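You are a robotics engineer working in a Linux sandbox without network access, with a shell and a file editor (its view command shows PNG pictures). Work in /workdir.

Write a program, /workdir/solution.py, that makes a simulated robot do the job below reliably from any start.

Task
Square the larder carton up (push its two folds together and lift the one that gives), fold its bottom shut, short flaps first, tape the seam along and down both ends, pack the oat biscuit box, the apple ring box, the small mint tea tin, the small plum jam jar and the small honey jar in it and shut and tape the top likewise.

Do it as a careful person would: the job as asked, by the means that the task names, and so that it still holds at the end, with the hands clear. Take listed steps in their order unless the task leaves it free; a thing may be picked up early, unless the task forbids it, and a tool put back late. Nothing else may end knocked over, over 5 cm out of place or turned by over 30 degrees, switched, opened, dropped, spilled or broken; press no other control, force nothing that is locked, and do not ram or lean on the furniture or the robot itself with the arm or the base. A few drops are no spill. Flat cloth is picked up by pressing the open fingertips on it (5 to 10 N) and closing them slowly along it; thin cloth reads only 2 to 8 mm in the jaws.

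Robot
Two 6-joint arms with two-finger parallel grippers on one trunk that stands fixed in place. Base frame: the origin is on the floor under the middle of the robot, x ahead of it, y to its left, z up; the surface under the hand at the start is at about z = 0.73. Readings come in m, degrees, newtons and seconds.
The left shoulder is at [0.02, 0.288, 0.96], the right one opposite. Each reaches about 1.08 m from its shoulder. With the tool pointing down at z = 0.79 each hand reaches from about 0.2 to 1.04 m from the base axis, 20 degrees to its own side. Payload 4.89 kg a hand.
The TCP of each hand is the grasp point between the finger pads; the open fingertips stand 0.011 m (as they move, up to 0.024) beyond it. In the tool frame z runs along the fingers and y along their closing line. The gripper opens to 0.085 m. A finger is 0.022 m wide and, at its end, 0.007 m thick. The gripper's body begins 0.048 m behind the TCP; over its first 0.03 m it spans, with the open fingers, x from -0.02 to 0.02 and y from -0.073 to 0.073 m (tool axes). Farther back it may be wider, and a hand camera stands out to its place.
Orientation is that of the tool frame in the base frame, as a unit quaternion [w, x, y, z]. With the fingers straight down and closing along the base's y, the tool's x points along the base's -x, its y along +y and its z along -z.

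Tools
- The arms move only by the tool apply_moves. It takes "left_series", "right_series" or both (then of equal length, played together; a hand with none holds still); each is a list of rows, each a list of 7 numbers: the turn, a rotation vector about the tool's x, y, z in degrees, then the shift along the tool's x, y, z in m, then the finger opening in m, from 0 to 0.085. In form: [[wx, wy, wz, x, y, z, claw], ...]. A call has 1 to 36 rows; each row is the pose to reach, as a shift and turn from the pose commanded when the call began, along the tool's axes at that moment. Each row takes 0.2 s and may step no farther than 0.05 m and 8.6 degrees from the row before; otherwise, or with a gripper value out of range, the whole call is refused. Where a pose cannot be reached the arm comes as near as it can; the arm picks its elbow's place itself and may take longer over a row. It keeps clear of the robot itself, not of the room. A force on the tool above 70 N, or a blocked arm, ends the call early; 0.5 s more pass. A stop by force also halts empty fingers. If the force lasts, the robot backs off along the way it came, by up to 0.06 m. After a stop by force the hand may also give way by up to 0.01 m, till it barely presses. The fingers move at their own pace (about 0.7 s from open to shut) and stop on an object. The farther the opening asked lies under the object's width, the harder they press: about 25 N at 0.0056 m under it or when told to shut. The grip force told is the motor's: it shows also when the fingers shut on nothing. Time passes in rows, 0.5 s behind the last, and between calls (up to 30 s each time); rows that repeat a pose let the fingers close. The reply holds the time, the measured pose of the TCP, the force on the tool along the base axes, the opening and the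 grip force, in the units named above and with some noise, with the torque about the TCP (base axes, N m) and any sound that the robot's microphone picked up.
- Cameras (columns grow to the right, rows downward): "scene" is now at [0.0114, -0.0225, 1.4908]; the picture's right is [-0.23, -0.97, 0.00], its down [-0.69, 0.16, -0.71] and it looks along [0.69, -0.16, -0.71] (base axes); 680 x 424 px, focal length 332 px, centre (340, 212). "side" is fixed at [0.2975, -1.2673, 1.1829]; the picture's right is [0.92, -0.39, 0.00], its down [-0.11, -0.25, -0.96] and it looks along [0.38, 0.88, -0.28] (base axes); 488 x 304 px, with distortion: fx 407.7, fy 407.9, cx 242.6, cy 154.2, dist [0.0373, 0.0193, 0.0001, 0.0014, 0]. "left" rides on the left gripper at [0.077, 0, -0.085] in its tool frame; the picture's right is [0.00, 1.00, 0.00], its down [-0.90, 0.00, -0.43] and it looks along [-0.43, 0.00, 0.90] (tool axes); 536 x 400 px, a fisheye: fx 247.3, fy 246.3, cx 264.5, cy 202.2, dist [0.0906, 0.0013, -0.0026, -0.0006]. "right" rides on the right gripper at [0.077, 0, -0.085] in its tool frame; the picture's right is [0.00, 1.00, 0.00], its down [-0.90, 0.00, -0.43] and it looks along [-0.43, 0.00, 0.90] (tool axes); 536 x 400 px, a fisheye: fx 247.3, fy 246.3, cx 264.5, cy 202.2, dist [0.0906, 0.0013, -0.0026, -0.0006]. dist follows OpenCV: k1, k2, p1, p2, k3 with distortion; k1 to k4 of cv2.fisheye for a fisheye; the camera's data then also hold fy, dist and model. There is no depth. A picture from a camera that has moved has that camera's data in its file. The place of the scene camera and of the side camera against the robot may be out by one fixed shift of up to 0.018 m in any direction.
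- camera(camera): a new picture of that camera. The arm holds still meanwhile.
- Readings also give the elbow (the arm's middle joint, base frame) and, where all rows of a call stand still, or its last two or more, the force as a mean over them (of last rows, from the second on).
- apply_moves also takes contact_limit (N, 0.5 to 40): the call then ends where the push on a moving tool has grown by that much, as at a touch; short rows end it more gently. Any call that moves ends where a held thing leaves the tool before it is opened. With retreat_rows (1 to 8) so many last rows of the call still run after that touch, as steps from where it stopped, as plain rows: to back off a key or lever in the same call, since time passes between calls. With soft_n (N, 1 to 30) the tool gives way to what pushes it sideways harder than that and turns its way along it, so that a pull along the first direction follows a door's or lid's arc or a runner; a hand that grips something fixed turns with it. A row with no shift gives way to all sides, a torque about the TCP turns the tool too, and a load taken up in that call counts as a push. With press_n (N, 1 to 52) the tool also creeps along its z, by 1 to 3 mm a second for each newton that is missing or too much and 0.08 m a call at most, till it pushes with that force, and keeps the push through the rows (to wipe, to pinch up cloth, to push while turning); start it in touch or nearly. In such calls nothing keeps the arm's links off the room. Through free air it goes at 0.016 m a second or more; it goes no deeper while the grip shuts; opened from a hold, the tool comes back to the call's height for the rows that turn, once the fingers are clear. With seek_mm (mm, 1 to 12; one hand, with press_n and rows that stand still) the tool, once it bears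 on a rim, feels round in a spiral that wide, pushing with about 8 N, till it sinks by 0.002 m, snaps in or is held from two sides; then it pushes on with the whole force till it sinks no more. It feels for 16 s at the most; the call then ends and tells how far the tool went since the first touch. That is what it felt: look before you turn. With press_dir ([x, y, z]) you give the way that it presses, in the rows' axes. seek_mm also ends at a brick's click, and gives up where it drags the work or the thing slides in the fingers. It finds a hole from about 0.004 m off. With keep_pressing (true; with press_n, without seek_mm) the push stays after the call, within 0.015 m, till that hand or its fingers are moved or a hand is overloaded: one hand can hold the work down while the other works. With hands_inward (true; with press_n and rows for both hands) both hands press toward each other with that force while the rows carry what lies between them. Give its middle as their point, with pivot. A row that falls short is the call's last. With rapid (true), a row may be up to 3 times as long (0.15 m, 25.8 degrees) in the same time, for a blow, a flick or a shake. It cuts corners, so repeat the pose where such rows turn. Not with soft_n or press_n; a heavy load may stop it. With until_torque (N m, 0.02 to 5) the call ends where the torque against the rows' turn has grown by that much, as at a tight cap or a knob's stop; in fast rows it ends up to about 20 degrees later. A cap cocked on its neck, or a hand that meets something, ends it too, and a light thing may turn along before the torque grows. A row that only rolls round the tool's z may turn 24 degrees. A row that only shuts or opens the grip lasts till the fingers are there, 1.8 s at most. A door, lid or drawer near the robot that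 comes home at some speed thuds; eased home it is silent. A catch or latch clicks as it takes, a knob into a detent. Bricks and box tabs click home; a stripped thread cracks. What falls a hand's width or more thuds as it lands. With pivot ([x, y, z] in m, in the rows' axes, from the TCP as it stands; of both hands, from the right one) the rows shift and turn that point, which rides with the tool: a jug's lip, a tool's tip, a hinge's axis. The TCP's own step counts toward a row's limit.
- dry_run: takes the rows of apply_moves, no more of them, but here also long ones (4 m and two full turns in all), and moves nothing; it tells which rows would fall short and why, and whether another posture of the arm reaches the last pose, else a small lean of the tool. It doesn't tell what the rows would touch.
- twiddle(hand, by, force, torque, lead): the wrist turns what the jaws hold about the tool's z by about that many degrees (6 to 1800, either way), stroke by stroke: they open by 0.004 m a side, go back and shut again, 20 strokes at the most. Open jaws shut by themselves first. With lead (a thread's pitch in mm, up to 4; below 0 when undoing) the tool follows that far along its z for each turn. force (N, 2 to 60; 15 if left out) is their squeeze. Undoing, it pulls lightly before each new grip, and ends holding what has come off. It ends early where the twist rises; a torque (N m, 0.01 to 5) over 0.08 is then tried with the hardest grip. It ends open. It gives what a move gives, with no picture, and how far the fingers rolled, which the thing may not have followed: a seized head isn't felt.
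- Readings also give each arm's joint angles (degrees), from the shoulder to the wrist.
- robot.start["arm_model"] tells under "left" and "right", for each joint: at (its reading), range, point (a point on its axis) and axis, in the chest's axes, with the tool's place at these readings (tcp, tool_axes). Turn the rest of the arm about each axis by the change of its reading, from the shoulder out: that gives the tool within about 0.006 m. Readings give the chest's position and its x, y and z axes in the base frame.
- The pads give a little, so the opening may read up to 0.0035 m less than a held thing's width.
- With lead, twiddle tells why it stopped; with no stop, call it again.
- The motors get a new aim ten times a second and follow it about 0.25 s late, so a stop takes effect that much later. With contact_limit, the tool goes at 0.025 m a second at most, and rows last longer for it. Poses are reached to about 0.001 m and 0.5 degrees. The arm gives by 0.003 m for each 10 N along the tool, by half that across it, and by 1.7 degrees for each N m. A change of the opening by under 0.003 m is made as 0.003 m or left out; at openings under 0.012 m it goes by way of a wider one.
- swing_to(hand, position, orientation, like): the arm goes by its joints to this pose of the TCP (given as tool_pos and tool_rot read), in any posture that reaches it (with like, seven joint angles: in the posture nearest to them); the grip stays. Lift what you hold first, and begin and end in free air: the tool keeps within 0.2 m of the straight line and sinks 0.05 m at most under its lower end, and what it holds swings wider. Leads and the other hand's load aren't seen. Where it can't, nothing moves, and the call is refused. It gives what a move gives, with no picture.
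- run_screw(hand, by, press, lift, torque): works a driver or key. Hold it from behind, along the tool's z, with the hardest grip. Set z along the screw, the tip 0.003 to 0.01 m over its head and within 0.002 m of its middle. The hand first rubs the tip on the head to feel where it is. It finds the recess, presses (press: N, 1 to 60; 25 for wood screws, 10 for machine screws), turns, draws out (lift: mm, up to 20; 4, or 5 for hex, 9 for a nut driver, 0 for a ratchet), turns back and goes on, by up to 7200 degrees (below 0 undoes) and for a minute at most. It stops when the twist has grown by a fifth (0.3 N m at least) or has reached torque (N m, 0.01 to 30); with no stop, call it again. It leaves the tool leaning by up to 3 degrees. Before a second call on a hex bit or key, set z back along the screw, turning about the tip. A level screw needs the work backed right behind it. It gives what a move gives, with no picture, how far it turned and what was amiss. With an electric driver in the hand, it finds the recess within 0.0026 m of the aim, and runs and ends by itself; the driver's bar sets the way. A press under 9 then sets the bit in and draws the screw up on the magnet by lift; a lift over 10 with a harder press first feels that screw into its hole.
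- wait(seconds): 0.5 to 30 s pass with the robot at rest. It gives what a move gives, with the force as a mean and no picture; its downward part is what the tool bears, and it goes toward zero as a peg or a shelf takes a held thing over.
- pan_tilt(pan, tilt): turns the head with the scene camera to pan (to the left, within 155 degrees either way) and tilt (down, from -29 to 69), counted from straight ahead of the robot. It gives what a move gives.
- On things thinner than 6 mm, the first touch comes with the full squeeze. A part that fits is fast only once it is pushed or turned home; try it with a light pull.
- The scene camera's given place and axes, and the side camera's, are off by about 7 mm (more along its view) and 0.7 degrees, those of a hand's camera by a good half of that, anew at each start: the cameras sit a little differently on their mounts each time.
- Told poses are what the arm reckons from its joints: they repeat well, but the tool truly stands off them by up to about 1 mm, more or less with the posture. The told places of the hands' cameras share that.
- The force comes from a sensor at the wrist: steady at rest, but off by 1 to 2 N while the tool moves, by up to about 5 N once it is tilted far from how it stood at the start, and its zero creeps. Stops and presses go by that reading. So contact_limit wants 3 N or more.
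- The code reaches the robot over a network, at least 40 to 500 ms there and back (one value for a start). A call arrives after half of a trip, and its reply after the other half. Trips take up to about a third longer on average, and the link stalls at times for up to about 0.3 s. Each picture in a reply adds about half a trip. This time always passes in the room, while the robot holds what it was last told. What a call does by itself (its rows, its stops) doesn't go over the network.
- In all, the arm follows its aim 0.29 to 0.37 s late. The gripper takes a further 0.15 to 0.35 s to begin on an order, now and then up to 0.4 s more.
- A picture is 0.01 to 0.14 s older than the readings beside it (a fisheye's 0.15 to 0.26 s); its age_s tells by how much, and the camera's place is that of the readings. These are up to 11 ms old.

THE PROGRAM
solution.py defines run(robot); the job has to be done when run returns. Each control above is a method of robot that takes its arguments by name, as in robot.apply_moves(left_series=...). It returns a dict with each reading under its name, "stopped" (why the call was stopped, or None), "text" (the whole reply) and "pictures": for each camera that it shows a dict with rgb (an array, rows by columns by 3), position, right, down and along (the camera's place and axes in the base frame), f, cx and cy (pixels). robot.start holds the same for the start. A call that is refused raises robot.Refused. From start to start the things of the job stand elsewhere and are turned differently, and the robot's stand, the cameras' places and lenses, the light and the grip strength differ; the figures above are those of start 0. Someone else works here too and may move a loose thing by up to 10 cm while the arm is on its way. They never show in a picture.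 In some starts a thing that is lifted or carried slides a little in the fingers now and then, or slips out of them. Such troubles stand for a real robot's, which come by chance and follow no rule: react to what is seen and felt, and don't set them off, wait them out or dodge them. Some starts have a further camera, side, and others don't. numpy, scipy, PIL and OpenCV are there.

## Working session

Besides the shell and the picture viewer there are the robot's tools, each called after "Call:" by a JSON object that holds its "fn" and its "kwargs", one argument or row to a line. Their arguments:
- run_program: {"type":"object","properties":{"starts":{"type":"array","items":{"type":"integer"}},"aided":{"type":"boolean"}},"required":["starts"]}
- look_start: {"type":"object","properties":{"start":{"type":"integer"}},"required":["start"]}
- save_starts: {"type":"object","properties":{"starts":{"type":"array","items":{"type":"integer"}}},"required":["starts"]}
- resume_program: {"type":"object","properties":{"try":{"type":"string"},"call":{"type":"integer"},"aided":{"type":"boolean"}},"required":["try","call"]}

Start 0 reads:
time_s: 0.0
left_tool_pos: [0.5458, 0.1313, 1.0895]
left_tool_rot: [0.0, 0.0, 1.0, 0.0]
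left_contact_force: [0.0, 0.0, 0.0]
left_wrist_torque: [0.0, 0.0, 0.0]
left_width: 0.0851
left_grip_force: 0.1
left_joint angles: [17.0, 8.1, 0.0, 89.1, 97.2, 90.0, 17.0]
left_elbow: [0.1151, 0.3959, 1.381]
right_tool_pos: [0.6436, -0.3709, 1.0842]
right_tool_rot: [0.0, 0.0, 1.0, -0.001]
right_contact_force: [0.0, 0.0, 0.0]
right_wrist_torque: [0.0, 0.0, 0.0]
right_width: 0.0851
right_grip_force: 0.1
right_joint angles: [-8.4, 11.0, 0.0, 86.4, 97.5, 90.1, -8.4]
right_elbow: [0.1411, -0.4249, 1.377]
chest position: [-0.0, 0.0, 0.96]
chest axes: [[1.0, -0.0002, 0.0], [0.0002, 1.0, 0.0], [0.0, 0.0, 1.0]]
head pan, tilt: [-13.0, 44.9]
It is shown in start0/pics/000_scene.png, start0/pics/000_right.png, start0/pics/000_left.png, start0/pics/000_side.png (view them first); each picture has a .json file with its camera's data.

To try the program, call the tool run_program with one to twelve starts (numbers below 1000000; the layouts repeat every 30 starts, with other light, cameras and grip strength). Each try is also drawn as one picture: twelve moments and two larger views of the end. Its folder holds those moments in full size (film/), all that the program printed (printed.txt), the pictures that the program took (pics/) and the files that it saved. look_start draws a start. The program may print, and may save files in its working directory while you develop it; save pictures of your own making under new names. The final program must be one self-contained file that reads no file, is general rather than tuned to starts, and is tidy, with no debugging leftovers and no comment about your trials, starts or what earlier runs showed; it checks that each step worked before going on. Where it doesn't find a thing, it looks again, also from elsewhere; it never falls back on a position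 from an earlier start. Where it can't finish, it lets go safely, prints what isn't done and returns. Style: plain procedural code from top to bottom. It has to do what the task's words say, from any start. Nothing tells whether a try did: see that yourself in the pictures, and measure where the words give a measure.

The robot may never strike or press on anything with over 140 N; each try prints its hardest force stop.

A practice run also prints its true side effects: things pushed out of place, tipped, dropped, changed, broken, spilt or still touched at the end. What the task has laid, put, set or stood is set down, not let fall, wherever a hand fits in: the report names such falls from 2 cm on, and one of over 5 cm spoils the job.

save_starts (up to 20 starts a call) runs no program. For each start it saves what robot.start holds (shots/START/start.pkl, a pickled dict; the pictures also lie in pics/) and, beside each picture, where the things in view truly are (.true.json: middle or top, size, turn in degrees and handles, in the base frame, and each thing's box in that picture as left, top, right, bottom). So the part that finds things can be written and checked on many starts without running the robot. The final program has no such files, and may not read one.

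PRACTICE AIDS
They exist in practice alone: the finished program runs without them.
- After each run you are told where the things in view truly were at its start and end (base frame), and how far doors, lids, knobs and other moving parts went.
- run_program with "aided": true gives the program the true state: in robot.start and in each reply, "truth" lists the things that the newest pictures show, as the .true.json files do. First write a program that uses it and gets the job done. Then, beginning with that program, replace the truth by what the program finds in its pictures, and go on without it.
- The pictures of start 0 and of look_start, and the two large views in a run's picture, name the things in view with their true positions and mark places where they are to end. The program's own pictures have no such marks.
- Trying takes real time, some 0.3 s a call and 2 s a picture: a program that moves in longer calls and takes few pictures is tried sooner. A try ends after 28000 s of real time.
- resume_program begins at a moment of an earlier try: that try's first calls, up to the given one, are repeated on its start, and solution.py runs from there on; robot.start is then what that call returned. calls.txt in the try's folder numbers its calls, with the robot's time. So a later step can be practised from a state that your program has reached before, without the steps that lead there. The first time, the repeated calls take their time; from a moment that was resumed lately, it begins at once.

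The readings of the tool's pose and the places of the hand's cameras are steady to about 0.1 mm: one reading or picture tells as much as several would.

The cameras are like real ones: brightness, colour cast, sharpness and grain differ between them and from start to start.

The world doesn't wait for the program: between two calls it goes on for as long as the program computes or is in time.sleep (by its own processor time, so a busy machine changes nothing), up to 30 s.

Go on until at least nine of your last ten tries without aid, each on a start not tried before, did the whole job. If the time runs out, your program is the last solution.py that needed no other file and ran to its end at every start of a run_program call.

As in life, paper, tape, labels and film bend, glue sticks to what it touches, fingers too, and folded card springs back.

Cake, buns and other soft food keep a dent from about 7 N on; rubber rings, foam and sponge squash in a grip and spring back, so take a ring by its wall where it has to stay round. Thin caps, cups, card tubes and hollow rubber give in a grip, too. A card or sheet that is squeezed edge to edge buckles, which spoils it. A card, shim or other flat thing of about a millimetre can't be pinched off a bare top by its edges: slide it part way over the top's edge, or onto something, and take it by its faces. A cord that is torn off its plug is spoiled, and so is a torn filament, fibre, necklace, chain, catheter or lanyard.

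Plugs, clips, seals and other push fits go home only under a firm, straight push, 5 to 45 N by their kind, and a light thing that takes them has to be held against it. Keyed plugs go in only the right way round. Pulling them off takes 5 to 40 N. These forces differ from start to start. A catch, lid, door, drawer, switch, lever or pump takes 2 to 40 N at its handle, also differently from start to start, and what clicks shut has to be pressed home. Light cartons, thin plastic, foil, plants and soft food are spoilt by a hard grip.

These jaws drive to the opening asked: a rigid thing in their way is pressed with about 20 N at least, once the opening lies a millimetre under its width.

```bash
cd /workdir; ls -laR . | head -50; for f in start0/pics/*.json; do echo $f; cat $f; echo; done; nproc; free -g; python3 -V
```

```text
.:
total 16
drwxr-xr-x  4 agent agent 4096 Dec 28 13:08 .
drwxr-xr-x 22 root  root  4096 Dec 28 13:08 ..
drwxr-xr-x  2 agent agent 4096 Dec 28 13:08 pics
drwxr-xr-x  3 agent agent 4096 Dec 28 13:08 start0

./pics:
total 8
drwxr-xr-x 2 agent agent 4096 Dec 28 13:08 .
drwxr-xr-x 4 agent agent 4096 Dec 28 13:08 ..

./start0:
total 12
drwxr-xr-x 3 agent agent 4096 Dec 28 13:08 .
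drwxr-xr-x 4 agent agent 4096 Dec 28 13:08 ..
drwxr-xr-x 2 agent agent 4096 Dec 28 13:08 pics

./start0/pics:
total 1380
drwxr-xr-x 2 agent agent   4096 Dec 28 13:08 .
drwxr-xr-x 3 agent agent   4096 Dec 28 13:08 ..
-rw-r--r-- 1 agent agent    274 Jan  1  1970 000_left.json
-rw-r--r-- 1 agent agent 337294 Jan  1  1970 000_left.png
-rw-r--r-- 1 agent agent    274 Jan  1  1970 000_right.json
-rw-r--r-- 1 agent agent 322098 Jan  1  1970 000_right.png
-rw-r--r-- 1 agent agent    199 Jan  1  1970 000_scene.json
-rw-r--r-- 1 agent agent 445855 Jan  1  1970 000_scene.png
-rw-r--r-- 1 agent agent    275 Jan  1  1970 000_side.json
-rw-r--r-- 1 agent agent 275806 Jan  1  1970 000_side.png
start0/pics/000_left.json
{"position": [0.4692, 0.1321, 1.1738], "right": [0.0016, 1.0, -0.0012], "down": [0.9029, -0.0009, 0.4298], "along": [0.4298, -0.0018, -0.9029], "f": 247.3, "cx": 264.5, "cy": 202.2, "fy": 246.3, "dist": [0.0906, 0.0013, -0.0026, -0.0006], "model": "fisheye", "age_s": 0.157}
start0/pics/000_right.json
{"position": [0.5668, -0.3704, 1.1691], "right": [0.0016, 1.0, -0.0034], "down": [0.9024, 0.0001, 0.4308], "along": [0.4308, -0.0037, -0.9024], "f": 247.3, "cx": 264.5, "cy": 202.2, "fy": 246.3, "dist": [0.0906, 0.0013, -0.0026, -0.0006], "model": "fisheye", "age_s": 0.214}
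start0/pics/000_scene.json
{"position": [0.0114, -0.0225, 1.4908], "right": [-0.225, -0.9744, 0.0], "down": [-0.6875, 0.1588, -0.7086], "along": [0.6904, -0.1594, -0.7056], "f": 332.5, "cx": 340.0, "cy": 212.0, "age_s": 0.085}
start0/pics/000_side.json
{"position": [0.2975, -1.2673, 1.1829], "right": [0.9194, -0.3933, 0.0], "down": [-0.1085, -0.2536, -0.9612], "along": [0.378, 0.8837, -0.2758], "f": 407.7, "cx": 242.6, "cy": 154.2, "fy": 407.9, "dist": [0.0373, 0.0193, 0.0001, 0.0014, 0], "model": "radial", "age_s": 0.097}
2
               total        used        free      shared  buff/cache   available
Mem:               3           0           3           0           0           3
Swap:              0           0           0
Python 3.13.15
```

View /workdir/start0/pics/000_scene.png

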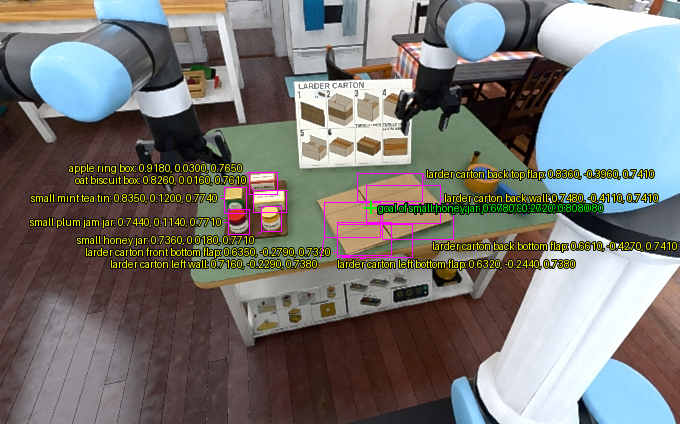

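View /workdir/start0/pics/000_right.png

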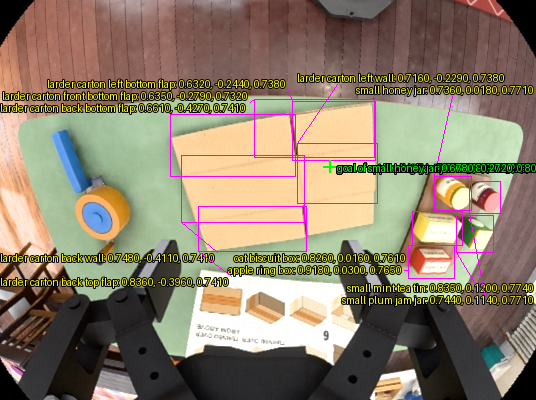

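View /workdir/start0/pics/000_left.png

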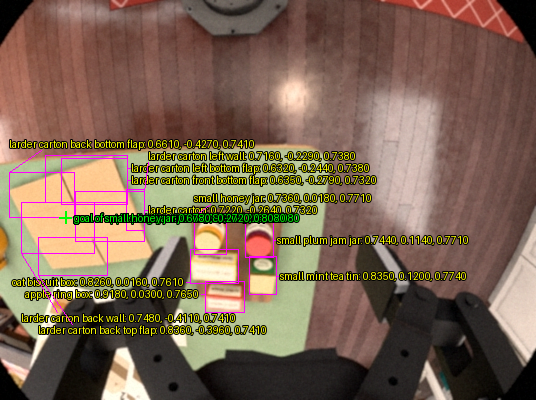

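View /workdir/start0/pics/000_side.png

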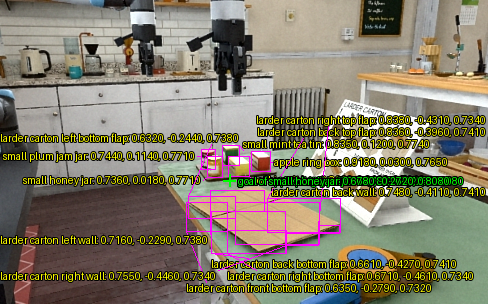

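Call:
{"fn": "save_starts", "kwargs": {
  "starts": [0,1,2,3,4,5,6,7,8,9,10,11,12,13,14,15,16,17,18,19]
}}

```text
shots/0: start.pkl, pics/000_scene.true.json, pics/000_right.true.json, pics/000_left.true.json, pics/000_side.true.json
shots/1: start.pkl, pics/000_scene.true.json, pics/000_right.true.json, pics/000_left.true.json, pics/000_side.true.json
shots/2: start.pkl, pics/000_scene.true.json, pics/000_right.true.json, pics/000_left.true.json, pics/000_side.true.json
shots/3: start.pkl, pics/000_scene.true.json, pics/000_right.true.json, pics/000_left.true.json, pics/000_side.true.json
shots/4: start.pkl, pics/000_scene.true.json, pics/000_right.true.json, pics/000_left.true.json, pics/000_side.true.json
shots/5: start.pkl, pics/000_scene.true.json, pics/000_right.true.json, pics/000_left.true.json, pics/000_side.true.json
shots/6: start.pkl, pics/000_scene.true.json, pics/000_right.true.json, pics/000_left.true.json, pics/000_side.true.json
shots/7: start.pkl, pics/000_scene.true.json, pics/000_right.true.json, pics/000_left.true.json, pics/000_side.true.json
shots/8: start.pkl, pics/000_scene.true.json, pics/000_right.true.json, pics/000_left.true.json, pics/000_side.true.json
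shots/9: start.pkl, pics/000_scene.true.json, pics/000_right.true.json, pics/000_left.true.json, pics/000_side.true.json
shots/10: start.pkl, pics/000_scene.true.json, pics/000_right.true.json, pics/000_left.true.json, pics/000_side.true.json
shots/11: start.pkl, pics/000_scene.true.json, pics/000_right.true.json, pics/000_left.true.json, pics/000_side.true.json
shots/12: start.pkl, pics/000_scene.true.json, pics/000_right.true.json, pics/000_left.true.json, pics/000_side.true.json
shots/13: start.pkl, pics/000_scene.true.json, pics/000_right.true.json, pics/000_left.true.json, pics/000_side.true.json
shots/14: start.pkl, pics/000_scene.true.json, pics/000_right.true.json, pics/000_left.true.json, pics/000_side.true.json
shots/15: start.pkl, pics/000_scene.true.json, pics/000_right.true.json, pics/000_left.true.json, pics/000_side.true.json
shots/16: start.pkl, pics/000_scene.true.json, pics/000_right.true.json, pics/000_left.true.json, pics/000_side.true.json
shots/17: start.pkl, pics/000_scene.true.json, pics/000_right.true.json, pics/000_left.true.json, pics/000_side.true.json
shots/18: start.pkl, pics/000_scene.true.json, pics/000_right.true.json, pics/000_left.true.json, pics/000_side.true.json
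shots/19: start.pkl, pics/000_scene.true.json, pics/000_right.true.json, pics/000_left.true.json, pics/000_side.true.json
```

Call:
{"fn": "save_starts", "kwargs": {
  "starts": [20,21,22,23,24,25,26,27,28,29]
}}

```text
shots/20: start.pkl, pics/000_scene.true.json, pics/000_right.true.json, pics/000_left.true.json, pics/000_side.true.json
shots/21: start.pkl, pics/000_scene.true.json, pics/000_right.true.json, pics/000_left.true.json, pics/000_side.true.json
shots/22: start.pkl, pics/000_scene.true.json, pics/000_right.true.json, pics/000_left.true.json, pics/000_side.true.json
shots/23: start.pkl, pics/000_scene.true.json, pics/000_right.true.json, pics/000_left.true.json, pics/000_side.true.json
shots/24: start.pkl, pics/000_scene.true.json, pics/000_right.true.json, pics/000_left.true.json, pics/000_side.true.json
shots/25: start.pkl, pics/000_scene.true.json, pics/000_right.true.json, pics/000_left.true.json, pics/000_side.true.json
shots/26: start.pkl, pics/000_scene.true.json, pics/000_right.true.json, pics/000_left.true.json, pics/000_side.true.json
shots/27: start.pkl, pics/000_scene.true.json, pics/000_right.true.json, pics/000_left.true.json, pics/000_side.true.json
shots/28: start.pkl, pics/000_scene.true.json, pics/000_right.true.json, pics/000_left.true.json, pics/000_side.true.json
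shots/29: start.pkl, pics/000_scene.true.json, pics/000_right.true.json, pics/000_left.true.json, pics/000_side.true.json
```

```bash
cd /workdir; ls -R shots/0; python3 -c "
import json,pickle
for c in ['scene','right','left','side']:
    d=json.load(open(f'shots/0/pics/000_{c}.true.json'))
    print(c)
    if isinstance(d,dict):
        for k,v in d.items(): print(' ',k,v)
    else:
        for v in d: print(' ',v)
s=pickle.load(open('shots/0/start.pkl','rb'))
for k,v in s.items():
    if k!='pictures': print(k,v)
    else:
        for c,p in v.items(): print(c,{a:(b if a!='rgb' else b.shape) for a,b in p.items()})
"
```

```text
shots/0:
pics
start.pkl

shots/0/pics:
000_left.json
000_left.png
000_left.true.json
000_right.json
000_right.png
000_right.true.json
000_scene.json
000_scene.png
000_scene.true.json
000_side.json
000_side.png
000_side.true.json
scene
  time_s 0.0
  things [{'name': 'larder carton', 'centre': [0.722, -0.264, 0.732], 'size': [0.22, 0.101, 0.004], 'yaw': -80.0, 'tilt': 0, 'foot_top_z': [0.73, 0.733]}, {'name': 'oat biscuit box', 'centre': [0.826, 0.016, 0.761], 'size': [0.095, 0.05, 0.042], 'yaw': -95.0, 'tilt': 0, 'foot_top_z': [0.74, 0.782], 'box': [253, 190, 286, 212]}, {'name': 'larder carton inside', 'top': [0.678, -0.272, 0.808], 'size': [0.208, 0.138], 'yaw': -80.0}, {'name': 'apple ring box', 'centre': [0.918, 0.03, 0.765], 'size': [0.085, 0.045, 0.05], 'yaw': -95.0, 'tilt': 0, 'foot_top_z': [0.74, 0.79], 'box': [249, 172, 277, 194]}, {'name': 'small mint tea tin', 'centre': [0.835, 0.12, 0.774], 'size': [0.051, 0.051, 0.068], 'yaw': -95.0, 'tilt': 0, 'foot_top_z': [0.74, 0.808], 'box': [224, 187, 246, 213]}, {'name': 'small plum jam jar', 'centre': [0.744, 0.114, 0.771], 'size': [0.052, 0.052, 0.062], 'yaw': -95.0, 'tilt': 0, 'foot_top_z':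 [0.74, 0.802], 'box': [228, 209, 249, 234]}, {'name': 'small honey jar', 'centre': [0.736, 0.018, 0.771], 'size': [0.052, 0.052, 0.062], 'yaw': -95.0, 'tilt': 0, 'foot_top_z': [0.74, 0.802], 'box': [261, 206, 281, 231]}, {'name': 'larder carton back bottom flap', 'centre': [0.661, -0.427, 0.741], 'handles': [[0.638, -0.467, 0.741]], 'moves': 'turns', 'axis': [0.18, -0.98, 0.0], 'pivot': [0.699, -0.42, 0.741], 'now': 0.0, 'shut_open': [90.0, 0.0], 'box': [382, 204, 453, 239]}, {'name': 'larder carton back wall', 'centre': [0.748, -0.411, 0.741], 'moves': 'turns', 'axis': [-0.98, -0.18, 0.0], 'pivot': [0.768, -0.519, 0.739], 'now': 178.0, 'shut_open': [90.0, 0.0], 'box': [366, 185, 440, 223]}, {'name': 'larder carton right bottom flap', 'centre': [0.671, -0.461, 0.734], 'handles': [[0.638, -0.442, 0.734]], 'moves': 'turns', 'axis': [-0.18, 0.98, -0.03], 'pivot': [0.709, -0.454, 0.734], 'now': -0.0, 'shut_open': [90.0, 0.0]}, {'name': 'larder carton front bottom flap', 'centre': [0.635, -0.279, 0.732], 'handles': [[0.599, -0.249, 0.732]], 'moves': 'turns', 'axis': [-0.18, 0.98, 0.0], 'pivot': [0.672, -0.273, 0.732], 'now': 0.0, 'shut_open': [90.0, 0.0], 'box': [337, 224, 412, 257]}, {'name': 'larder carton left bottom flap', 'centre': [0.632, -0.244, 0.738], 'handles': [[0.607, -0.273, 0.739]], 'moves': 'turns', 'axis': [0.18, -0.98, 0.03], 'pivot': [0.67, -0.237, 0.738], 'now': 0.0, 'shut_open': [90.0, 0.0], 'box': [337, 222, 391, 255]}, {'name': 'larder carton right wall', 'centre': [0.755, -0.446, 0.734], 'moves': 'turns', 'axis': [-0.98, -0.18, 0.0], 'pivot': [0.741, -0.372, 0.733], 'now': 2.0, 'shut_open': [90.0, 0.0]}, {'name': 'larder carton left wall', 'centre': [0.716, -0.229, 0.738], 'moves': 'turns', 'axis': [-0.98, -0.18, 0.0], 'pivot': [0.729, -0.303, 0.739],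 'now': 2.0, 'shut_open': [90.0, 0.0], 'box': [324, 202, 380, 237]}, {'name': 'larder carton back top flap', 'centre': [0.836, -0.396, 0.741], 'handles': [[0.865, -0.39, 0.741]], 'moves': 'turns', 'axis': [-0.18, 0.98, 0.0], 'pivot': [0.798, -0.402, 0.741], 'now': 0.0, 'shut_open': [90.0, 0.0], 'box': [357, 173, 422, 201]}, {'name': 'larder carton right top flap', 'centre': [0.838, -0.431, 0.734], 'handles': [[0.868, -0.426, 0.734]], 'moves': 'turns', 'axis': [0.18, -0.98, 0.03], 'pivot': [0.801, -0.438, 0.734], 'now': -0.0, 'shut_open': [90.0, 0.0]}]
right
  time_s 0.0
  things [{'name': 'larder carton', 'centre': [0.722, -0.264, 0.732], 'size': [0.22, 0.101, 0.004], 'yaw': -80.0, 'tilt': 0, 'foot_top_z': [0.73, 0.733]}, {'name': 'oat biscuit box', 'centre': [0.826, 0.016, 0.761], 'size': [0.095, 0.05, 0.042], 'yaw': -95.0, 'tilt': 0, 'foot_top_z': [0.74, 0.782], 'box': [412, 211, 462, 245]}, {'name': 'larder carton inside', 'top': [0.678, -0.272, 0.808], 'size': [0.208, 0.138], 'yaw': -80.0}, {'name': 'apple ring box', 'centre': [0.918, 0.03, 0.765], 'size': [0.085, 0.045, 0.05], 'yaw': -95.0, 'tilt': 0, 'foot_top_z': [0.74, 0.79], 'box': [408, 245, 454, 278]}, {'name': 'small mint tea tin', 'centre': [0.835, 0.12, 0.774], 'size': [0.051, 0.051, 0.068], 'yaw': -95.0, 'tilt': 0, 'foot_top_z': [0.74, 0.808], 'box': [456, 215, 493, 252]}, {'name': 'small plum jam jar', 'centre': [0.744, 0.114, 0.771], 'size': [0.052, 0.052, 0.062], 'yaw': -95.0, 'tilt': 0, 'foot_top_z': [0.74, 0.802], 'box': [469, 181, 500, 213]}, {'name': 'small honey jar', 'centre': [0.736, 0.018, 0.771], 'size': [0.052, 0.052, 0.062], 'yaw': -95.0, 'tilt': 0, 'foot_top_z': [0.74, 0.802], 'box': [434, 176, 471, 210]}, {'name': 'larder carton back bottom flap', 'centre': [0.661, -0.427, 0.741], 'handles':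 [[0.638, -0.467, 0.741]], 'moves': 'turns', 'axis': [0.18, -0.98, 0.0], 'pivot': [0.699, -0.42, 0.741], 'now': 0.0, 'shut_open': [90.0, 0.0], 'box': [170, 114, 295, 176]}, {'name': 'larder carton back wall', 'centre': [0.748, -0.411, 0.741], 'moves': 'turns', 'axis': [-0.98, -0.18, 0.0], 'pivot': [0.768, -0.519, 0.739], 'now': 178.0, 'shut_open': [90.0, 0.0], 'box': [181, 155, 304, 222]}, {'name': 'larder carton right bottom flap', 'centre': [0.671, -0.461, 0.734], 'handles': [[0.638, -0.442, 0.734]], 'moves': 'turns', 'axis': [-0.18, 0.98, -0.03], 'pivot': [0.709, -0.454, 0.734], 'now': -0.0, 'shut_open': [90.0, 0.0]}, {'name': 'larder carton front bottom flap', 'centre': [0.635, -0.279, 0.732], 'handles': [[0.599, -0.249, 0.732]], 'moves': 'turns', 'axis': [-0.18, 0.98, 0.0], 'pivot': [0.672, -0.273, 0.732], 'now': 0.0, 'shut_open': [90.0, 0.0], 'box': [254, 99, 374, 157]}, {'name': 'larder carton left bottom flap', 'centre': [0.632, -0.244, 0.738], 'handles': [[0.607, -0.273, 0.739]], 'moves': 'turns', 'axis': [0.18, -0.98, 0.03], 'pivot': [0.67, -0.237, 0.738], 'now': 0.0, 'shut_open': [90.0, 0.0], 'box': [292, 101, 375, 160]}, {'name': 'larder carton right wall', 'centre': [0.755, -0.446, 0.734], 'moves': 'turns', 'axis': [-0.98, -0.18, 0.0], 'pivot': [0.741, -0.372, 0.733], 'now': 2.0, 'shut_open': [90.0, 0.0]}, {'name': 'larder carton left wall', 'centre': [0.716, -0.229, 0.738], 'moves': 'turns', 'axis': [-0.98, -0.18, 0.0], 'pivot': [0.729, -0.303, 0.739], 'now': 2.0, 'shut_open': [90.0, 0.0], 'box': [297, 143, 377, 203]}, {'name': 'larder carton back top flap', 'centre': [0.836, -0.396, 0.741], 'handles': [[0.865, -0.39, 0.741]], 'moves': 'turns', 'axis': [-0.18, 0.98, 0.0], 'pivot': [0.798, -0.402, 0.741], 'now': 0.0, 'shut_open': [90.0, 0.0], 'box': [198, 206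, 306, 251]}, {'name': 'larder carton right top flap', 'centre': [0.838, -0.431, 0.734], 'handles': [[0.868, -0.426, 0.734]], 'moves': 'turns', 'axis': [0.18, -0.98, 0.03], 'pivot': [0.801, -0.438, 0.734], 'now': -0.0, 'shut_open': [90.0, 0.0]}]
left
  time_s 0.0
  things [{'name': 'larder carton', 'centre': [0.722, -0.264, 0.732], 'size': [0.22, 0.101, 0.004], 'yaw': -80.0, 'tilt': 0, 'foot_top_z': [0.73, 0.733], 'box': [126, 189, 144, 230]}, {'name': 'oat biscuit box', 'centre': [0.826, 0.016, 0.761], 'size': [0.095, 0.05, 0.042], 'yaw': -95.0, 'tilt': 0, 'foot_top_z': [0.74, 0.782], 'box': [190, 249, 238, 283]}, {'name': 'larder carton inside', 'top': [0.678, -0.272, 0.808], 'size': [0.208, 0.138], 'yaw': -80.0}, {'name': 'apple ring box', 'centre': [0.918, 0.03, 0.765], 'size': [0.085, 0.045, 0.05], 'yaw': -95.0, 'tilt': 0, 'foot_top_z': [0.74, 0.79], 'box': [205, 281, 244, 312]}, {'name': 'small mint tea tin', 'centre': [0.835, 0.12, 0.774], 'size': [0.051, 0.051, 0.068], 'yaw': -95.0, 'tilt': 0, 'foot_top_z': [0.74, 0.808], 'box': [249, 256, 276, 294]}, {'name': 'small plum jam jar', 'centre': [0.744, 0.114, 0.771], 'size': [0.052, 0.052, 0.062], 'yaw': -95.0, 'tilt': 0, 'foot_top_z': [0.74, 0.802], 'box': [245, 220, 273, 257]}, {'name': 'small honey jar', 'centre': [0.736, 0.018, 0.771], 'size': [0.052, 0.052, 0.062], 'yaw': -95.0, 'tilt': 0, 'foot_top_z': [0.74, 0.802], 'box': [194, 216, 226, 254]}, {'name': 'larder carton back bottom flap', 'centre': [0.661, -0.427, 0.741], 'handles': [[0.638, -0.467, 0.741]], 'moves': 'turns', 'axis': [0.18, -0.98, 0.0], 'pivot': [0.699, -0.42, 0.741], 'now': 0.0, 'shut_open': [90.0, 0.0], 'box': [9, 172, 74, 217]}, {'name': 'larder carton back wall', 'centre': [0.748, -0.411, 0.741], 'moves': 'turns', 'axis': [-0.98, -0.18, 0.0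], 'pivot': [0.768, -0.519, 0.739], 'now': 178.0, 'shut_open': [90.0, 0.0], 'box': [21, 202, 94, 253]}, {'name': 'larder carton right bottom flap', 'centre': [0.671, -0.461, 0.734], 'handles': [[0.638, -0.442, 0.734]], 'moves': 'turns', 'axis': [-0.18, 0.98, -0.03], 'pivot': [0.709, -0.454, 0.734], 'now': -0.0, 'shut_open': [90.0, 0.0]}, {'name': 'larder carton front bottom flap', 'centre': [0.635, -0.279, 0.732], 'handles': [[0.599, -0.249, 0.732]], 'moves': 'turns', 'axis': [-0.18, 0.98, 0.0], 'pivot': [0.672, -0.273, 0.732], 'now': 0.0, 'shut_open': [90.0, 0.0], 'box': [45, 155, 127, 202]}, {'name': 'larder carton left bottom flap', 'centre': [0.632, -0.244, 0.738], 'handles': [[0.607, -0.273, 0.739]], 'moves': 'turns', 'axis': [0.18, -0.98, 0.03], 'pivot': [0.67, -0.237, 0.738], 'now': 0.0, 'shut_open': [90.0, 0.0], 'box': [61, 158, 127, 204]}, {'name': 'larder carton right wall', 'centre': [0.755, -0.446, 0.734], 'moves': 'turns', 'axis': [-0.98, -0.18, 0.0], 'pivot': [0.741, -0.372, 0.733], 'now': 2.0, 'shut_open': [90.0, 0.0]}, {'name': 'larder carton left wall', 'centre': [0.716, -0.229, 0.738], 'moves': 'turns', 'axis': [-0.98, -0.18, 0.0], 'pivot': [0.729, -0.303, 0.739], 'now': 2.0, 'shut_open': [90.0, 0.0], 'box': [75, 191, 144, 241]}, {'name': 'larder carton back top flap', 'centre': [0.836, -0.396, 0.741], 'handles': [[0.865, -0.39, 0.741]], 'moves': 'turns', 'axis': [-0.18, 0.98, 0.0], 'pivot': [0.798, -0.402, 0.741], 'now': 0.0, 'shut_open': [90.0, 0.0], 'box': [38, 237, 107, 275]}, {'name': 'larder carton right top flap', 'centre': [0.838, -0.431, 0.734], 'handles': [[0.868, -0.426, 0.734]], 'moves': 'turns', 'axis': [0.18, -0.98, 0.03], 'pivot': [0.801, -0.438, 0.734], 'now': -0.0, 'shut_open': [90.0, 0.0]}]
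side
  time_s 0.0
  things [{'name': 'larder carton', 'centre': [0.722, -0.264, 0.732], 'size': [0.22, 0.101, 0.004], 'yaw': -80.0, 'tilt': 0, 'foot_top_z': [0.73, 0.733]}, {'name': 'oat biscuit box', 'centre': [0.826, 0.016, 0.761], 'size': [0.095, 0.05, 0.042], 'yaw': -95.0, 'tilt': 0, 'foot_top_z': [0.74, 0.782], 'box': [228, 156, 249, 176]}, {'name': 'larder carton inside', 'top': [0.678, -0.272, 0.808], 'size': [0.208, 0.138], 'yaw': -80.0}, {'name': 'apple ring box', 'centre': [0.918, 0.03, 0.765], 'size': [0.085, 0.045, 0.05], 'yaw': -95.0, 'tilt': 0, 'foot_top_z': [0.74, 0.79], 'box': [251, 151, 270, 171]}, {'name': 'small mint tea tin', 'centre': [0.835, 0.12, 0.774], 'size': [0.051, 0.051, 0.068], 'yaw': -95.0, 'tilt': 0, 'foot_top_z': [0.74, 0.808], 'box': [222, 145, 239, 165]}, {'name': 'small plum jam jar', 'centre': [0.744, 0.114, 0.771], 'size': [0.052, 0.052, 0.062], 'yaw': -95.0, 'tilt': 0, 'foot_top_z': [0.74, 0.802], 'box': [201, 149, 215, 169]}, {'name': 'small honey jar', 'centre': [0.736, 0.018, 0.771], 'size': [0.052, 0.052, 0.062], 'yaw': -95.0, 'tilt': 0, 'foot_top_z': [0.74, 0.802], 'box': [207, 156, 222, 177]}, {'name': 'larder carton back bottom flap', 'centre': [0.661, -0.427, 0.741], 'handles': [[0.638, -0.467, 0.741]], 'moves': 'turns', 'axis': [0.18, -0.98, 0.0], 'pivot': [0.699, -0.42, 0.741], 'now': 0.0, 'shut_open': [90.0, 0.0], 'box': [211, 211, 285, 253]}, {'name': 'larder carton back wall', 'centre': [0.748, -0.411, 0.741], 'moves': 'turns', 'axis': [-0.98, -0.18, 0.0], 'pivot': [0.768, -0.519, 0.739], 'now': 178.0, 'shut_open': [90.0, 0.0], 'box': [235, 202, 319, 244]}, {'name': 'larder carton right bottom flap', 'centre': [0.671, -0.461, 0.734], 'handles': [[0.638, -0.442, 0.734]], 'moves': 'turns', 'axis': [-0.18, 0.98, -0.03], 'pivot':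 [0.709, -0.454, 0.734], 'now': -0.0, 'shut_open': [90.0, 0.0], 'box': [227, 230, 286, 253]}, {'name': 'larder carton front bottom flap', 'centre': [0.635, -0.279, 0.732], 'handles': [[0.599, -0.249, 0.732]], 'moves': 'turns', 'axis': [-0.18, 0.98, 0.0], 'pivot': [0.672, -0.273, 0.732], 'now': 0.0, 'shut_open': [90.0, 0.0], 'box': [186, 202, 227, 231]}, {'name': 'larder carton left bottom flap', 'centre': [0.632, -0.244, 0.738], 'handles': [[0.607, -0.273, 0.739]], 'moves': 'turns', 'axis': [0.18, -0.98, 0.03], 'pivot': [0.67, -0.237, 0.738], 'now': 0.0, 'shut_open': [90.0, 0.0], 'box': [188, 196, 235, 218]}, {'name': 'larder carton right wall', 'centre': [0.755, -0.446, 0.734], 'moves': 'turns', 'axis': [-0.98, -0.18, 0.0], 'pivot': [0.741, -0.372, 0.733], 'now': 2.0, 'shut_open': [90.0, 0.0], 'box': [286, 233, 318, 245]}, {'name': 'larder carton left wall', 'centre': [0.716, -0.229, 0.738], 'moves': 'turns', 'axis': [-0.98, -0.18, 0.0], 'pivot': [0.729, -0.303, 0.739], 'now': 2.0, 'shut_open': [90.0, 0.0], 'box': [210, 190, 264, 211]}, {'name': 'larder carton back top flap', 'centre': [0.836, -0.396, 0.741], 'handles': [[0.865, -0.39, 0.741]], 'moves': 'turns', 'axis': [-0.18, 0.98, 0.0], 'pivot': [0.798, -0.402, 0.741], 'now': 0.0, 'shut_open': [90.0, 0.0], 'box': [267, 198, 340, 232]}, {'name': 'larder carton right top flap', 'centre': [0.838, -0.431, 0.734], 'handles': [[0.868, -0.426, 0.734]], 'moves': 'turns', 'axis': [0.18, -0.98, 0.03], 'pivot': [0.801, -0.438, 0.734], 'now': -0.0, 'shut_open': [90.0, 0.0], 'box': [318, 225, 339, 233]}]
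stopped None
text time_s: 0.0
left_tool_pos: [0.5458, 0.1313, 1.0895]
left_tool_rot: [0.0, 0.0, 1.0, 0.0]
left_contact_force: [0.0, 0.0, 0.0]
left_wrist_torque: [0.0, 0.0, 0.0]
left_width: 0.0851
left_grip_force: 0.1
left_joint angles: [17.0, 8.1, 0.0, 89.1, 97.2, 90.0, 17.0]
left_elbow: [0.1151, 0.3959, 1.381]
right_tool_pos: [0.6436, -0.3709, 1.0842]
right_tool_rot: [0.0, 0.0, 1.0, -0.001]
right_contact_force: [0.0, 0.0, 0.0]
right_wrist_torque: [0.0, 0.0, 0.0]
right_width: 0.0851
right_grip_force: 0.1
right_joint angles: [-8.4, 11.0, 0.0, 86.4, 97.5, 90.1, -8.4]
right_elbow: [0.1411, -0.4249, 1.377]
chest position: [-0.0, 0.0, 0.96]
chest axes: [[1.0, -0.0002, 0.0], [0.0002, 1.0, 0.0], [0.0, 0.0, 1.0]]
head pan, tilt: [-13.0, 44.9]
time_s 0.0
left_tool_pos [0.5458, 0.1313, 1.0895]
left_tool_rot [0.0, 0.0, 1.0, 0.0]
left_contact_force [0.0, 0.0, 0.0]
left_wrist_torque [0.0, 0.0, 0.0]
left_width 0.0851
left_grip_force 0.1
left_joint angles [17.0, 8.1, 0.0, 89.1, 97.2, 90.0, 17.0]
left_elbow [0.1151, 0.3959, 1.381]
right_tool_pos [0.6436, -0.3709, 1.0842]
right_tool_rot [0.0, 0.0, 1.0, -0.001]
right_contact_force [0.0, 0.0, 0.0]
right_wrist_torque [0.0, 0.0, 0.0]
right_width 0.0851
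right_grip_force 0.1
right_joint angles [-8.4, 11.0, 0.0, 86.4, 97.5, 90.1, -8.4]
right_elbow [0.1411, -0.4249, 1.377]
chest position [-0.0, 0.0, 0.96]
chest axes [[1.0, -0.0002, 0.0], [0.0002, 1.0, 0.0], [0.0, 0.0, 1.0]]
head pan, tilt [-13.0, 44.9]
scene {'position': array([ 0.0114, -0.0225,  1.4908]), 'right': array([-0.225 , -0.9744,  0.    ]), 'down': array([-0.6875,  0.1588, -0.7086]), 'along': array([ 0.6904, -0.1594, -0.7056]), 'f': 332.5, 'cx': 340.0, 'cy': 212.0, 'age_s': 0.085, 'rgb': (424, 680, 3)}
right {'position': array([ 0.5668, -0.3704,  1.1691]), 'right': array([ 0.0016,  1.    , -0.0034]), 'down': array([9.024e-01, 1.000e-04, 4.308e-01]), 'along': array([ 0.4308, -0.0037, -0.9024]), 'f': 247.3, 'cx': 264.5, 'cy': 202.2, 'fy': 246.3, 'dist': array([ 0.0906,  0.0013, -0.0026, -0.0006]), 'model': 'fisheye', 'age_s': 0.214, 'rgb': (400, 536, 3)}
left {'position': array([0.4692, 0.1321, 1.1738]), 'right': array([ 0.0016,  1.    , -0.0012]), 'down': array([ 9.029e-01, -9.000e-04,  4.298e-01]), 'along': array([ 0.4298, -0.0018, -0.9029]), 'f': 247.3, 'cx': 264.5, 'cy': 202.2, 'fy': 246.3, 'dist': array([ 0.0906,  0.0013, -0.0026, -0.0006]), 'model': 'fisheye', 'age_s': 0.157, 'rgb': (400, 536, 3)}
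side {'position': array([ 0.2975, -1.2673,  1.1829]), 'right': array([ 0.9194, -0.3933,  0.    ]), 'down': array([-0.1085, -0.2536, -0.9612]), 'along': array([ 0.378 ,  0.8837, -0.2758]), 'f': 407.7, 'cx': 242.6, 'cy': 154.2, 'fy': 407.9, 'dist': array([0.0373, 0.0193, 0.0001, 0.0014, 0.    ]), 'model': 'radial', 'age_s': 0.097, 'rgb': (304, 488, 3)}
arm_model {'left': {'at': [16.98, 8.1, 0.0, 89.11, 97.22, 90.0, 17.02], 'range': [[-170.0, 170.0], [-95.0, 112.0], [0.0, 0.0], [2.0, 164.0], [-66.0, 273.0], [-170.0, 170.0], [-175.0, 175.0]], 'point': [[0.06, 0.42, 0.0], [0.0197, 0.288, 0.0], [0.0197, 0.288, 0.0], [0.1152, 0.3958, 0.4208], [0.4872, 0.2822, 0.3716], [0.4501, 0.1607, 0.3716], [0.5457, 0.1315, 0.2716]], 'axis': [[0.0, 0.0, -1.0], [0.2921, 0.9564, 0.0], [0.0, 0.0, 0.0], [0.2921, 0.9564, 0.0], [-0.2921, -0.9564, 0.0], [0.9564, -0.2921, 0.0002], [-0.0002, 0.0001, 1.0]], 'slides': [False, False, False, False, False, False, False], 'tcp': [0.5457, 0.1315, 0.1295], 'tool_axes': [[-1.0, -0.0006, -0.0002], [-0.0006, 1.0, -0.0001], [0.0002, -0.0001, -1.0]]}, 'right': {'at': [-8.36, 11.04, 0.0, 86.43, 97.54, 90.12, -8.39], 'range': [[-170.0, 170.0], [-95.0, 112.0], [0.0, 0.0], [2.0, 164.0], [-66.0, 273.0], [-170.0, 170.0], [-175.0, 175.0]], 'point': [[0.06, -0.42, 0.0], [0.0801, -0.2835, 0.0], [0.0801, -0.2835, 0.0], [0.1415, -0.4249, 0.4171], [0.5261, -0.4814, 0.3662], [0.5445, -0.3558, 0.3662], [0.6436, -0.3705, 0.2663]], 'axis': [[0.0, 0.0, 1.0], [0.1454, 0.9894, 0.0], [0.0, 0.0, 0.0], [0.1454, 0.9894, 0.0], [-0.1454, -0.9894, 0.0], [-0.9894, 0.1454, -0.0012], [0.0008, -0.0023, -1.0]], 'slides': [False, False, False, False, False, False, False], 'tcp': [0.6437, -0.3709, 0.1242], 'tool_axes': [[-1.0, -0.0005, -0.0008], [-0.0005, 1.0, -0.0023], [0.0008, -0.0023, -1.0]]}}
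```

```bash
cd /workdir; python3 -c "
import pickle,cv2,numpy as np
from PIL import Image
s=pickle.load(open('shots/0/start.pkl','rb'))
for c in ['scene','right','left','side']:
    im=Image.fromarray(s['pictures'][c]['rgb'])
    im.resize((im.width*2,im.height*2),Image.LANCZOS).save(f'/tmp/s0_{c}.png')
im=Image.fromarray(s['pictures']['scene']['rgb']).crop((280,70,430,180)).resize((1200,880),Image.LANCZOS).save('/tmp/card.png')
"; pip list 2>/dev/null
```

```text
(no output)
```

View /tmp/s0_scene.png

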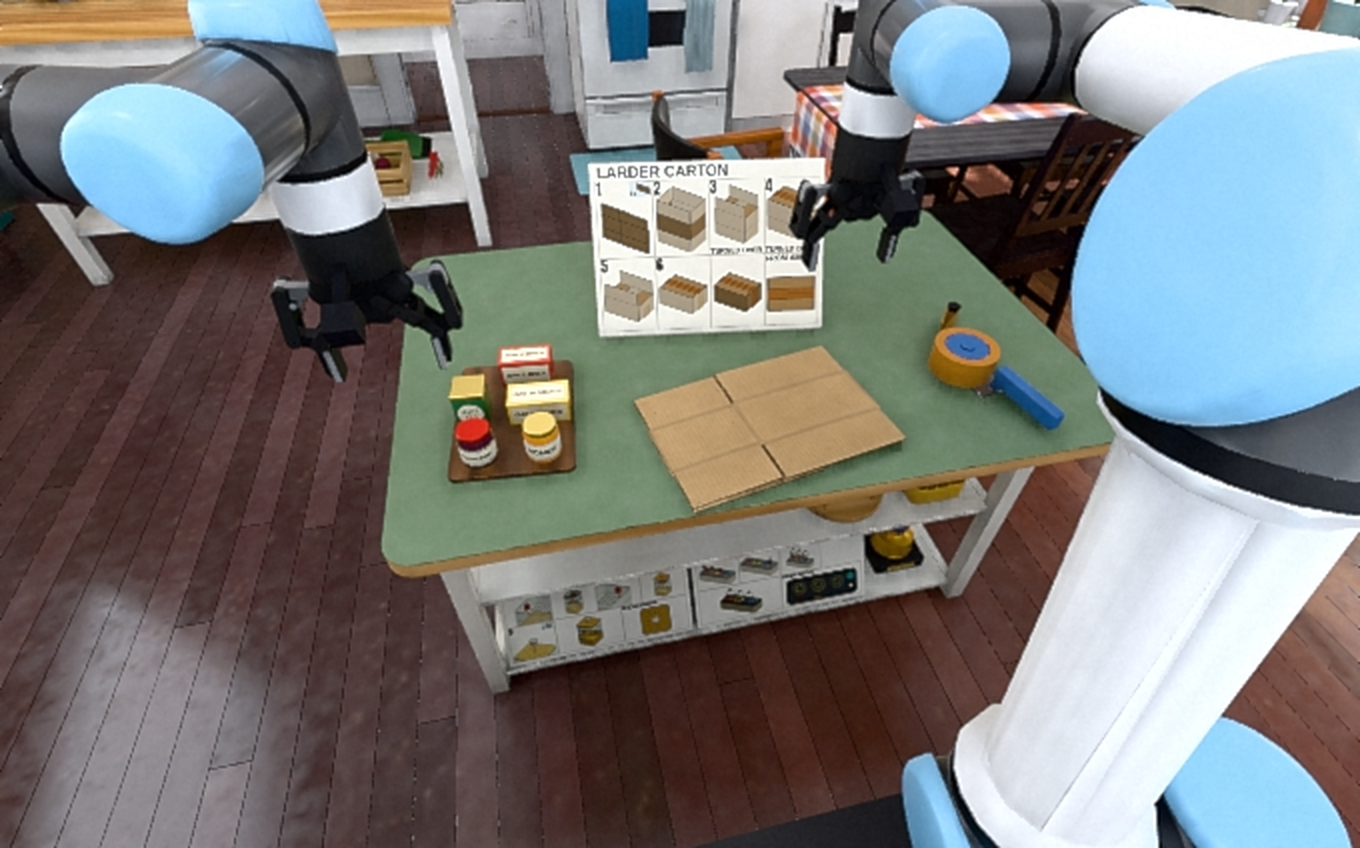

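View /tmp/s0_right.png

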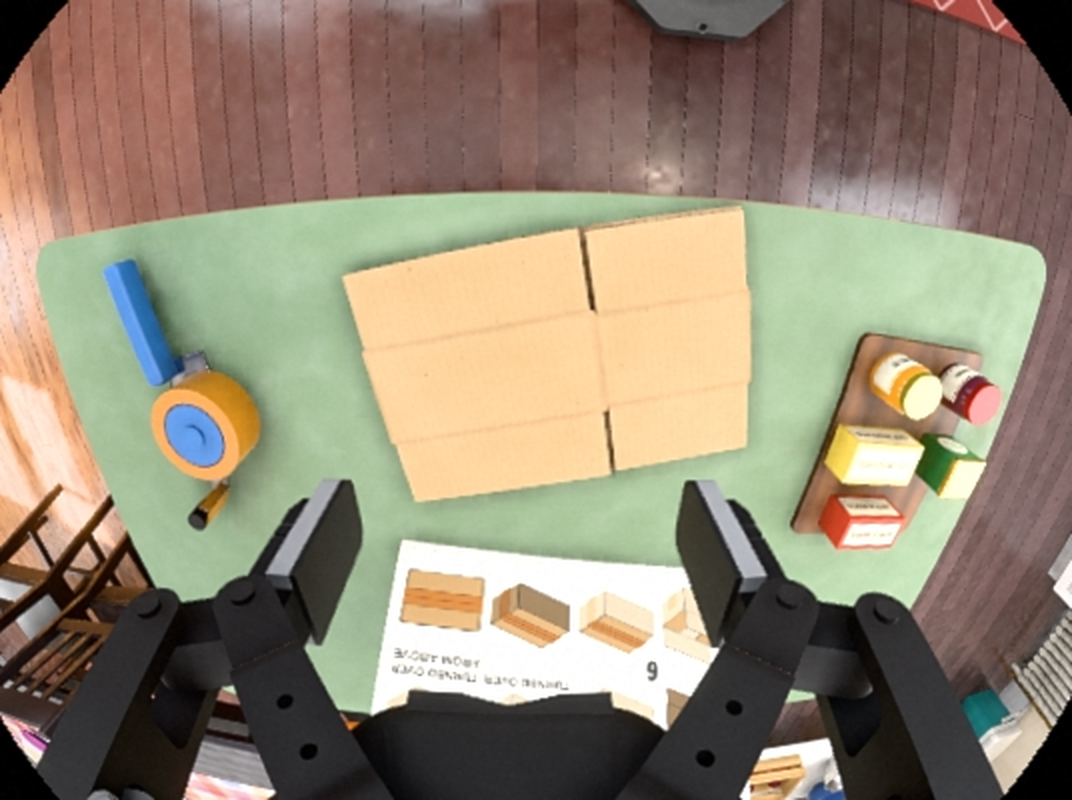

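View /tmp/s0_side.png

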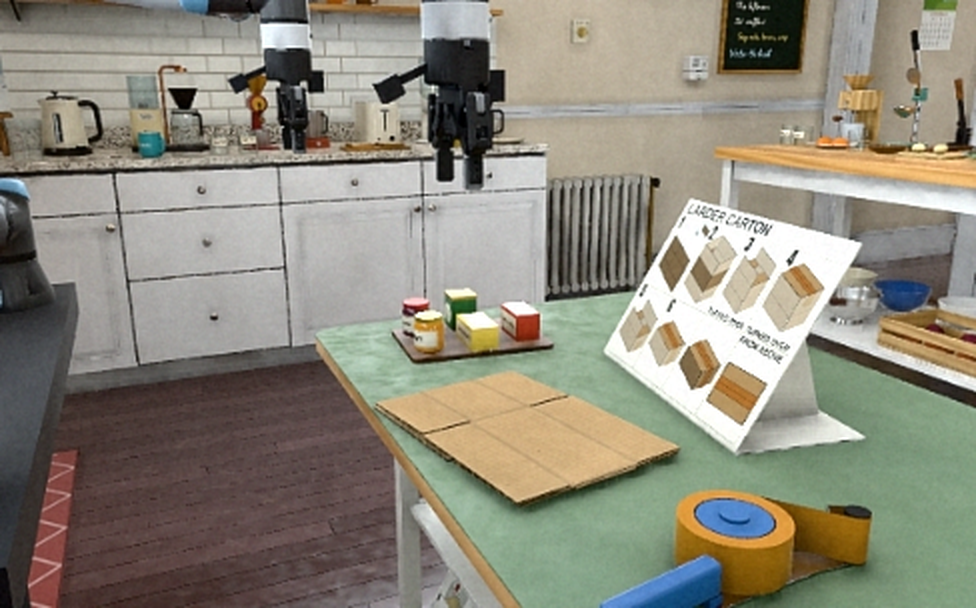

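```bash
cd /workdir; cat > sheet.py <<'E'
import pickle,sys,numpy as np
from PIL import Image,ImageDraw
def sheet(ims,cols,path,labels=None):
    w=max(i.width for i in ims);h=max(i.height for i in ims)
    rows=(len(ims)+cols-1)//cols
    S=Image.new('RGB',(w*cols,h*rows))
    for k,i in enumerate(ims):
        S.paste(i,((k%cols)*w,(k//cols)*h))
        if labels:
            d=ImageDraw.Draw(S); d.rectangle(((k%cols)*w,(k//cols)*h,(k%cols)*w+6*len(str(labels[k]))+6,(k//cols)*h+12),fill=(0,0,0)); d.text(((k%cols)*w+3,(k//cols)*h+1),str(labels[k]),fill=(255,255,0))
    S.save(path)
E
python3 -c "
from sheet import *
import json
for a in (0,15):
    ims=[Image.fromarray(pickle.load(open(f'shots/{k}/start.pkl','rb'))['pictures']['scene']['rgb']).crop((90,40,590,320)) for k in range(a,a+15)]
    sheet(ims,3,f'/tmp/sh{a}.png',list(range(a,a+15)))
for k in range(30):
    s=pickle.load(open(f'shots/{k}/start.pkl','rb'))
    T={}
    for c in s['pictures']:
        for t in json.load(open(f'shots/{k}/pics/000_{c}.true.json'))['things']: T[t['name']]=t
    c=T['larder carton'];i=T.get('larder carton inside')
    print(k,list(s['pictures']),c['centre'],c['size'],c['yaw'],c['foot_top_z'],i and i['size'],s['head pan, tilt'],s['chest position'],[ (n,T[n]['centre'][:2]) for n in T if 'honey' in n], [n for n in T if 'carton' not in n and not any(w in n for w in ['honey','jam','tea','apple','oat'])])
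"
```

```text
0 ['scene', 'right', 'left', 'side'] [0.722, -0.264, 0.732] [0.22, 0.101, 0.004] -80.0 [0.73, 0.733] [0.208, 0.138] [-13.0, 44.9] [-0.0, 0.0, 0.96] [('small honey jar', [0.736, 0.018])] []
1 ['scene', 'right', 'left', 'side'] [0.833, -0.198, 0.732] [0.22, 0.101, 0.004] -103.0 [0.73, 0.733] [0.208, 0.138] [1.4, 42.0] [-0.0001, -0.0, 0.9601] [('small honey jar', [0.774, 0.271])] []
2 ['scene', 'right', 'left', 'side'] [0.769, -0.195, 0.732] [0.22, 0.101, 0.004] -85.0 [0.73, 0.733] [0.208, 0.138] [-6.1, 44.6] [-0.0, 0.0, 0.9601] [('small honey jar', [0.914, 0.065])] ['larder goods board']
3 ['scene', 'right', 'left', 'side'] [0.866, -0.16, 0.732] [0.22, 0.101, 0.004] -99.0 [0.73, 0.733] [0.208, 0.138] [9.1, 38.3] [0.0, 0.0, 0.96] [('small honey jar', [0.97, 0.254])] ['larder goods board']
4 ['scene', 'right', 'left', 'side'] [0.662, -0.151, 0.732] [0.22, 0.101, 0.004] -100.0 [0.73, 0.733] [0.208, 0.138] [0.0, 44.9] [0.0002, -0.0, 0.9601] [('small honey jar', [0.891, 0.177])] []
5 ['scene', 'right', 'left', 'side'] [0.79, -0.235, 0.732] [0.22, 0.101, 0.004] -90.0 [0.73, 0.733] [0.208, 0.138] [-8.1, 42.8] [-0.0001, -0.0001, 0.96] [('small honey jar', [0.884, 0.172])] []
6 ['scene', 'right', 'left', 'side'] [0.74, -0.135, 0.732] [0.22, 0.101, 0.004] -90.0 [0.73, 0.733] [0.208, 0.138] [4.8, 43.1] [-0.0, -0.0001, 0.9599] [('small honey jar', [0.901, 0.32])] []
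7 ['scene', 'right', 'left', 'side'] [0.863, -0.306, 0.732] [0.22, 0.101, 0.004] -95.0 [0.73, 0.733] [0.208, 0.138] [-7.7, 42.3] [0.0, 0.0001, 0.9598] [('small honey jar', [0.877, -0.086])] ['larder goods board']
8 ['scene', 'right', 'left', 'side'] [0.839, -0.177, 0.732] [0.22, 0.101, 0.004] -109.0 [0.73, 0.733] [0.208, 0.138] [-7.9, 33.1] [0.0, 0.0001, 0.96] [('small honey jar', [0.941, 0.199])] []
9 ['scene', 'right', 'left', 'side'] [0.749, -0.113, 0.732] [0.22, 0.101, 0.004] -57.0 [0.73, 0.733] [0.208, 0.138] [1.8, 42.8] [-0.0001, -0.0001, 0.96] [('small honey jar', [0.906, 0.247])] ['larder goods board']
10 ['scene', 'right', 'left', 'side'] [0.841, -0.201, 0.732] [0.22, 0.101, 0.004] -71.0 [0.73, 0.733] [0.208, 0.138] [-2.1, 41.2] [0.0, 0.0002, 0.9599] [('small honey jar', [0.958, 0.043])] []
11 ['scene', 'right', 'left', 'side'] [0.787, -0.259, 0.732] [0.22, 0.101, 0.004] -96.0 [0.73, 0.733] [0.208, 0.138] [-2.9, 43.1] [0.0001, -0.0, 0.9598] [('small honey jar', [0.708, 0.028])] ['blue tape gun', 'larder goods board']
12 ['scene', 'right', 'left', 'side'] [0.74, -0.285, 0.732] [0.22, 0.101, 0.004] -90.0 [0.73, 0.733] [0.208, 0.138] [-7.9, 44.9] [-0.0001, -0.0, 0.9601] [('small honey jar', [0.642, -0.044])] ['larder goods board']
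13 ['scene', 'right', 'left', 'side'] [0.758, -0.179, 0.732] [0.22, 0.101, 0.004] -99.0 [0.73, 0.733] [0.208, 0.138] [0.5, 44.9] [0.0, -0.0, 0.96] [('small honey jar', [0.713, 0.21])] ['larder goods board']Traceback (most recent call last):
  File "<string>", line 12, in <module>
    c=T['larder carton'];i=T.get('larder carton inside')
      ~^^^^^^^^^^^^^^^^^
KeyError: 'larder carton'
```

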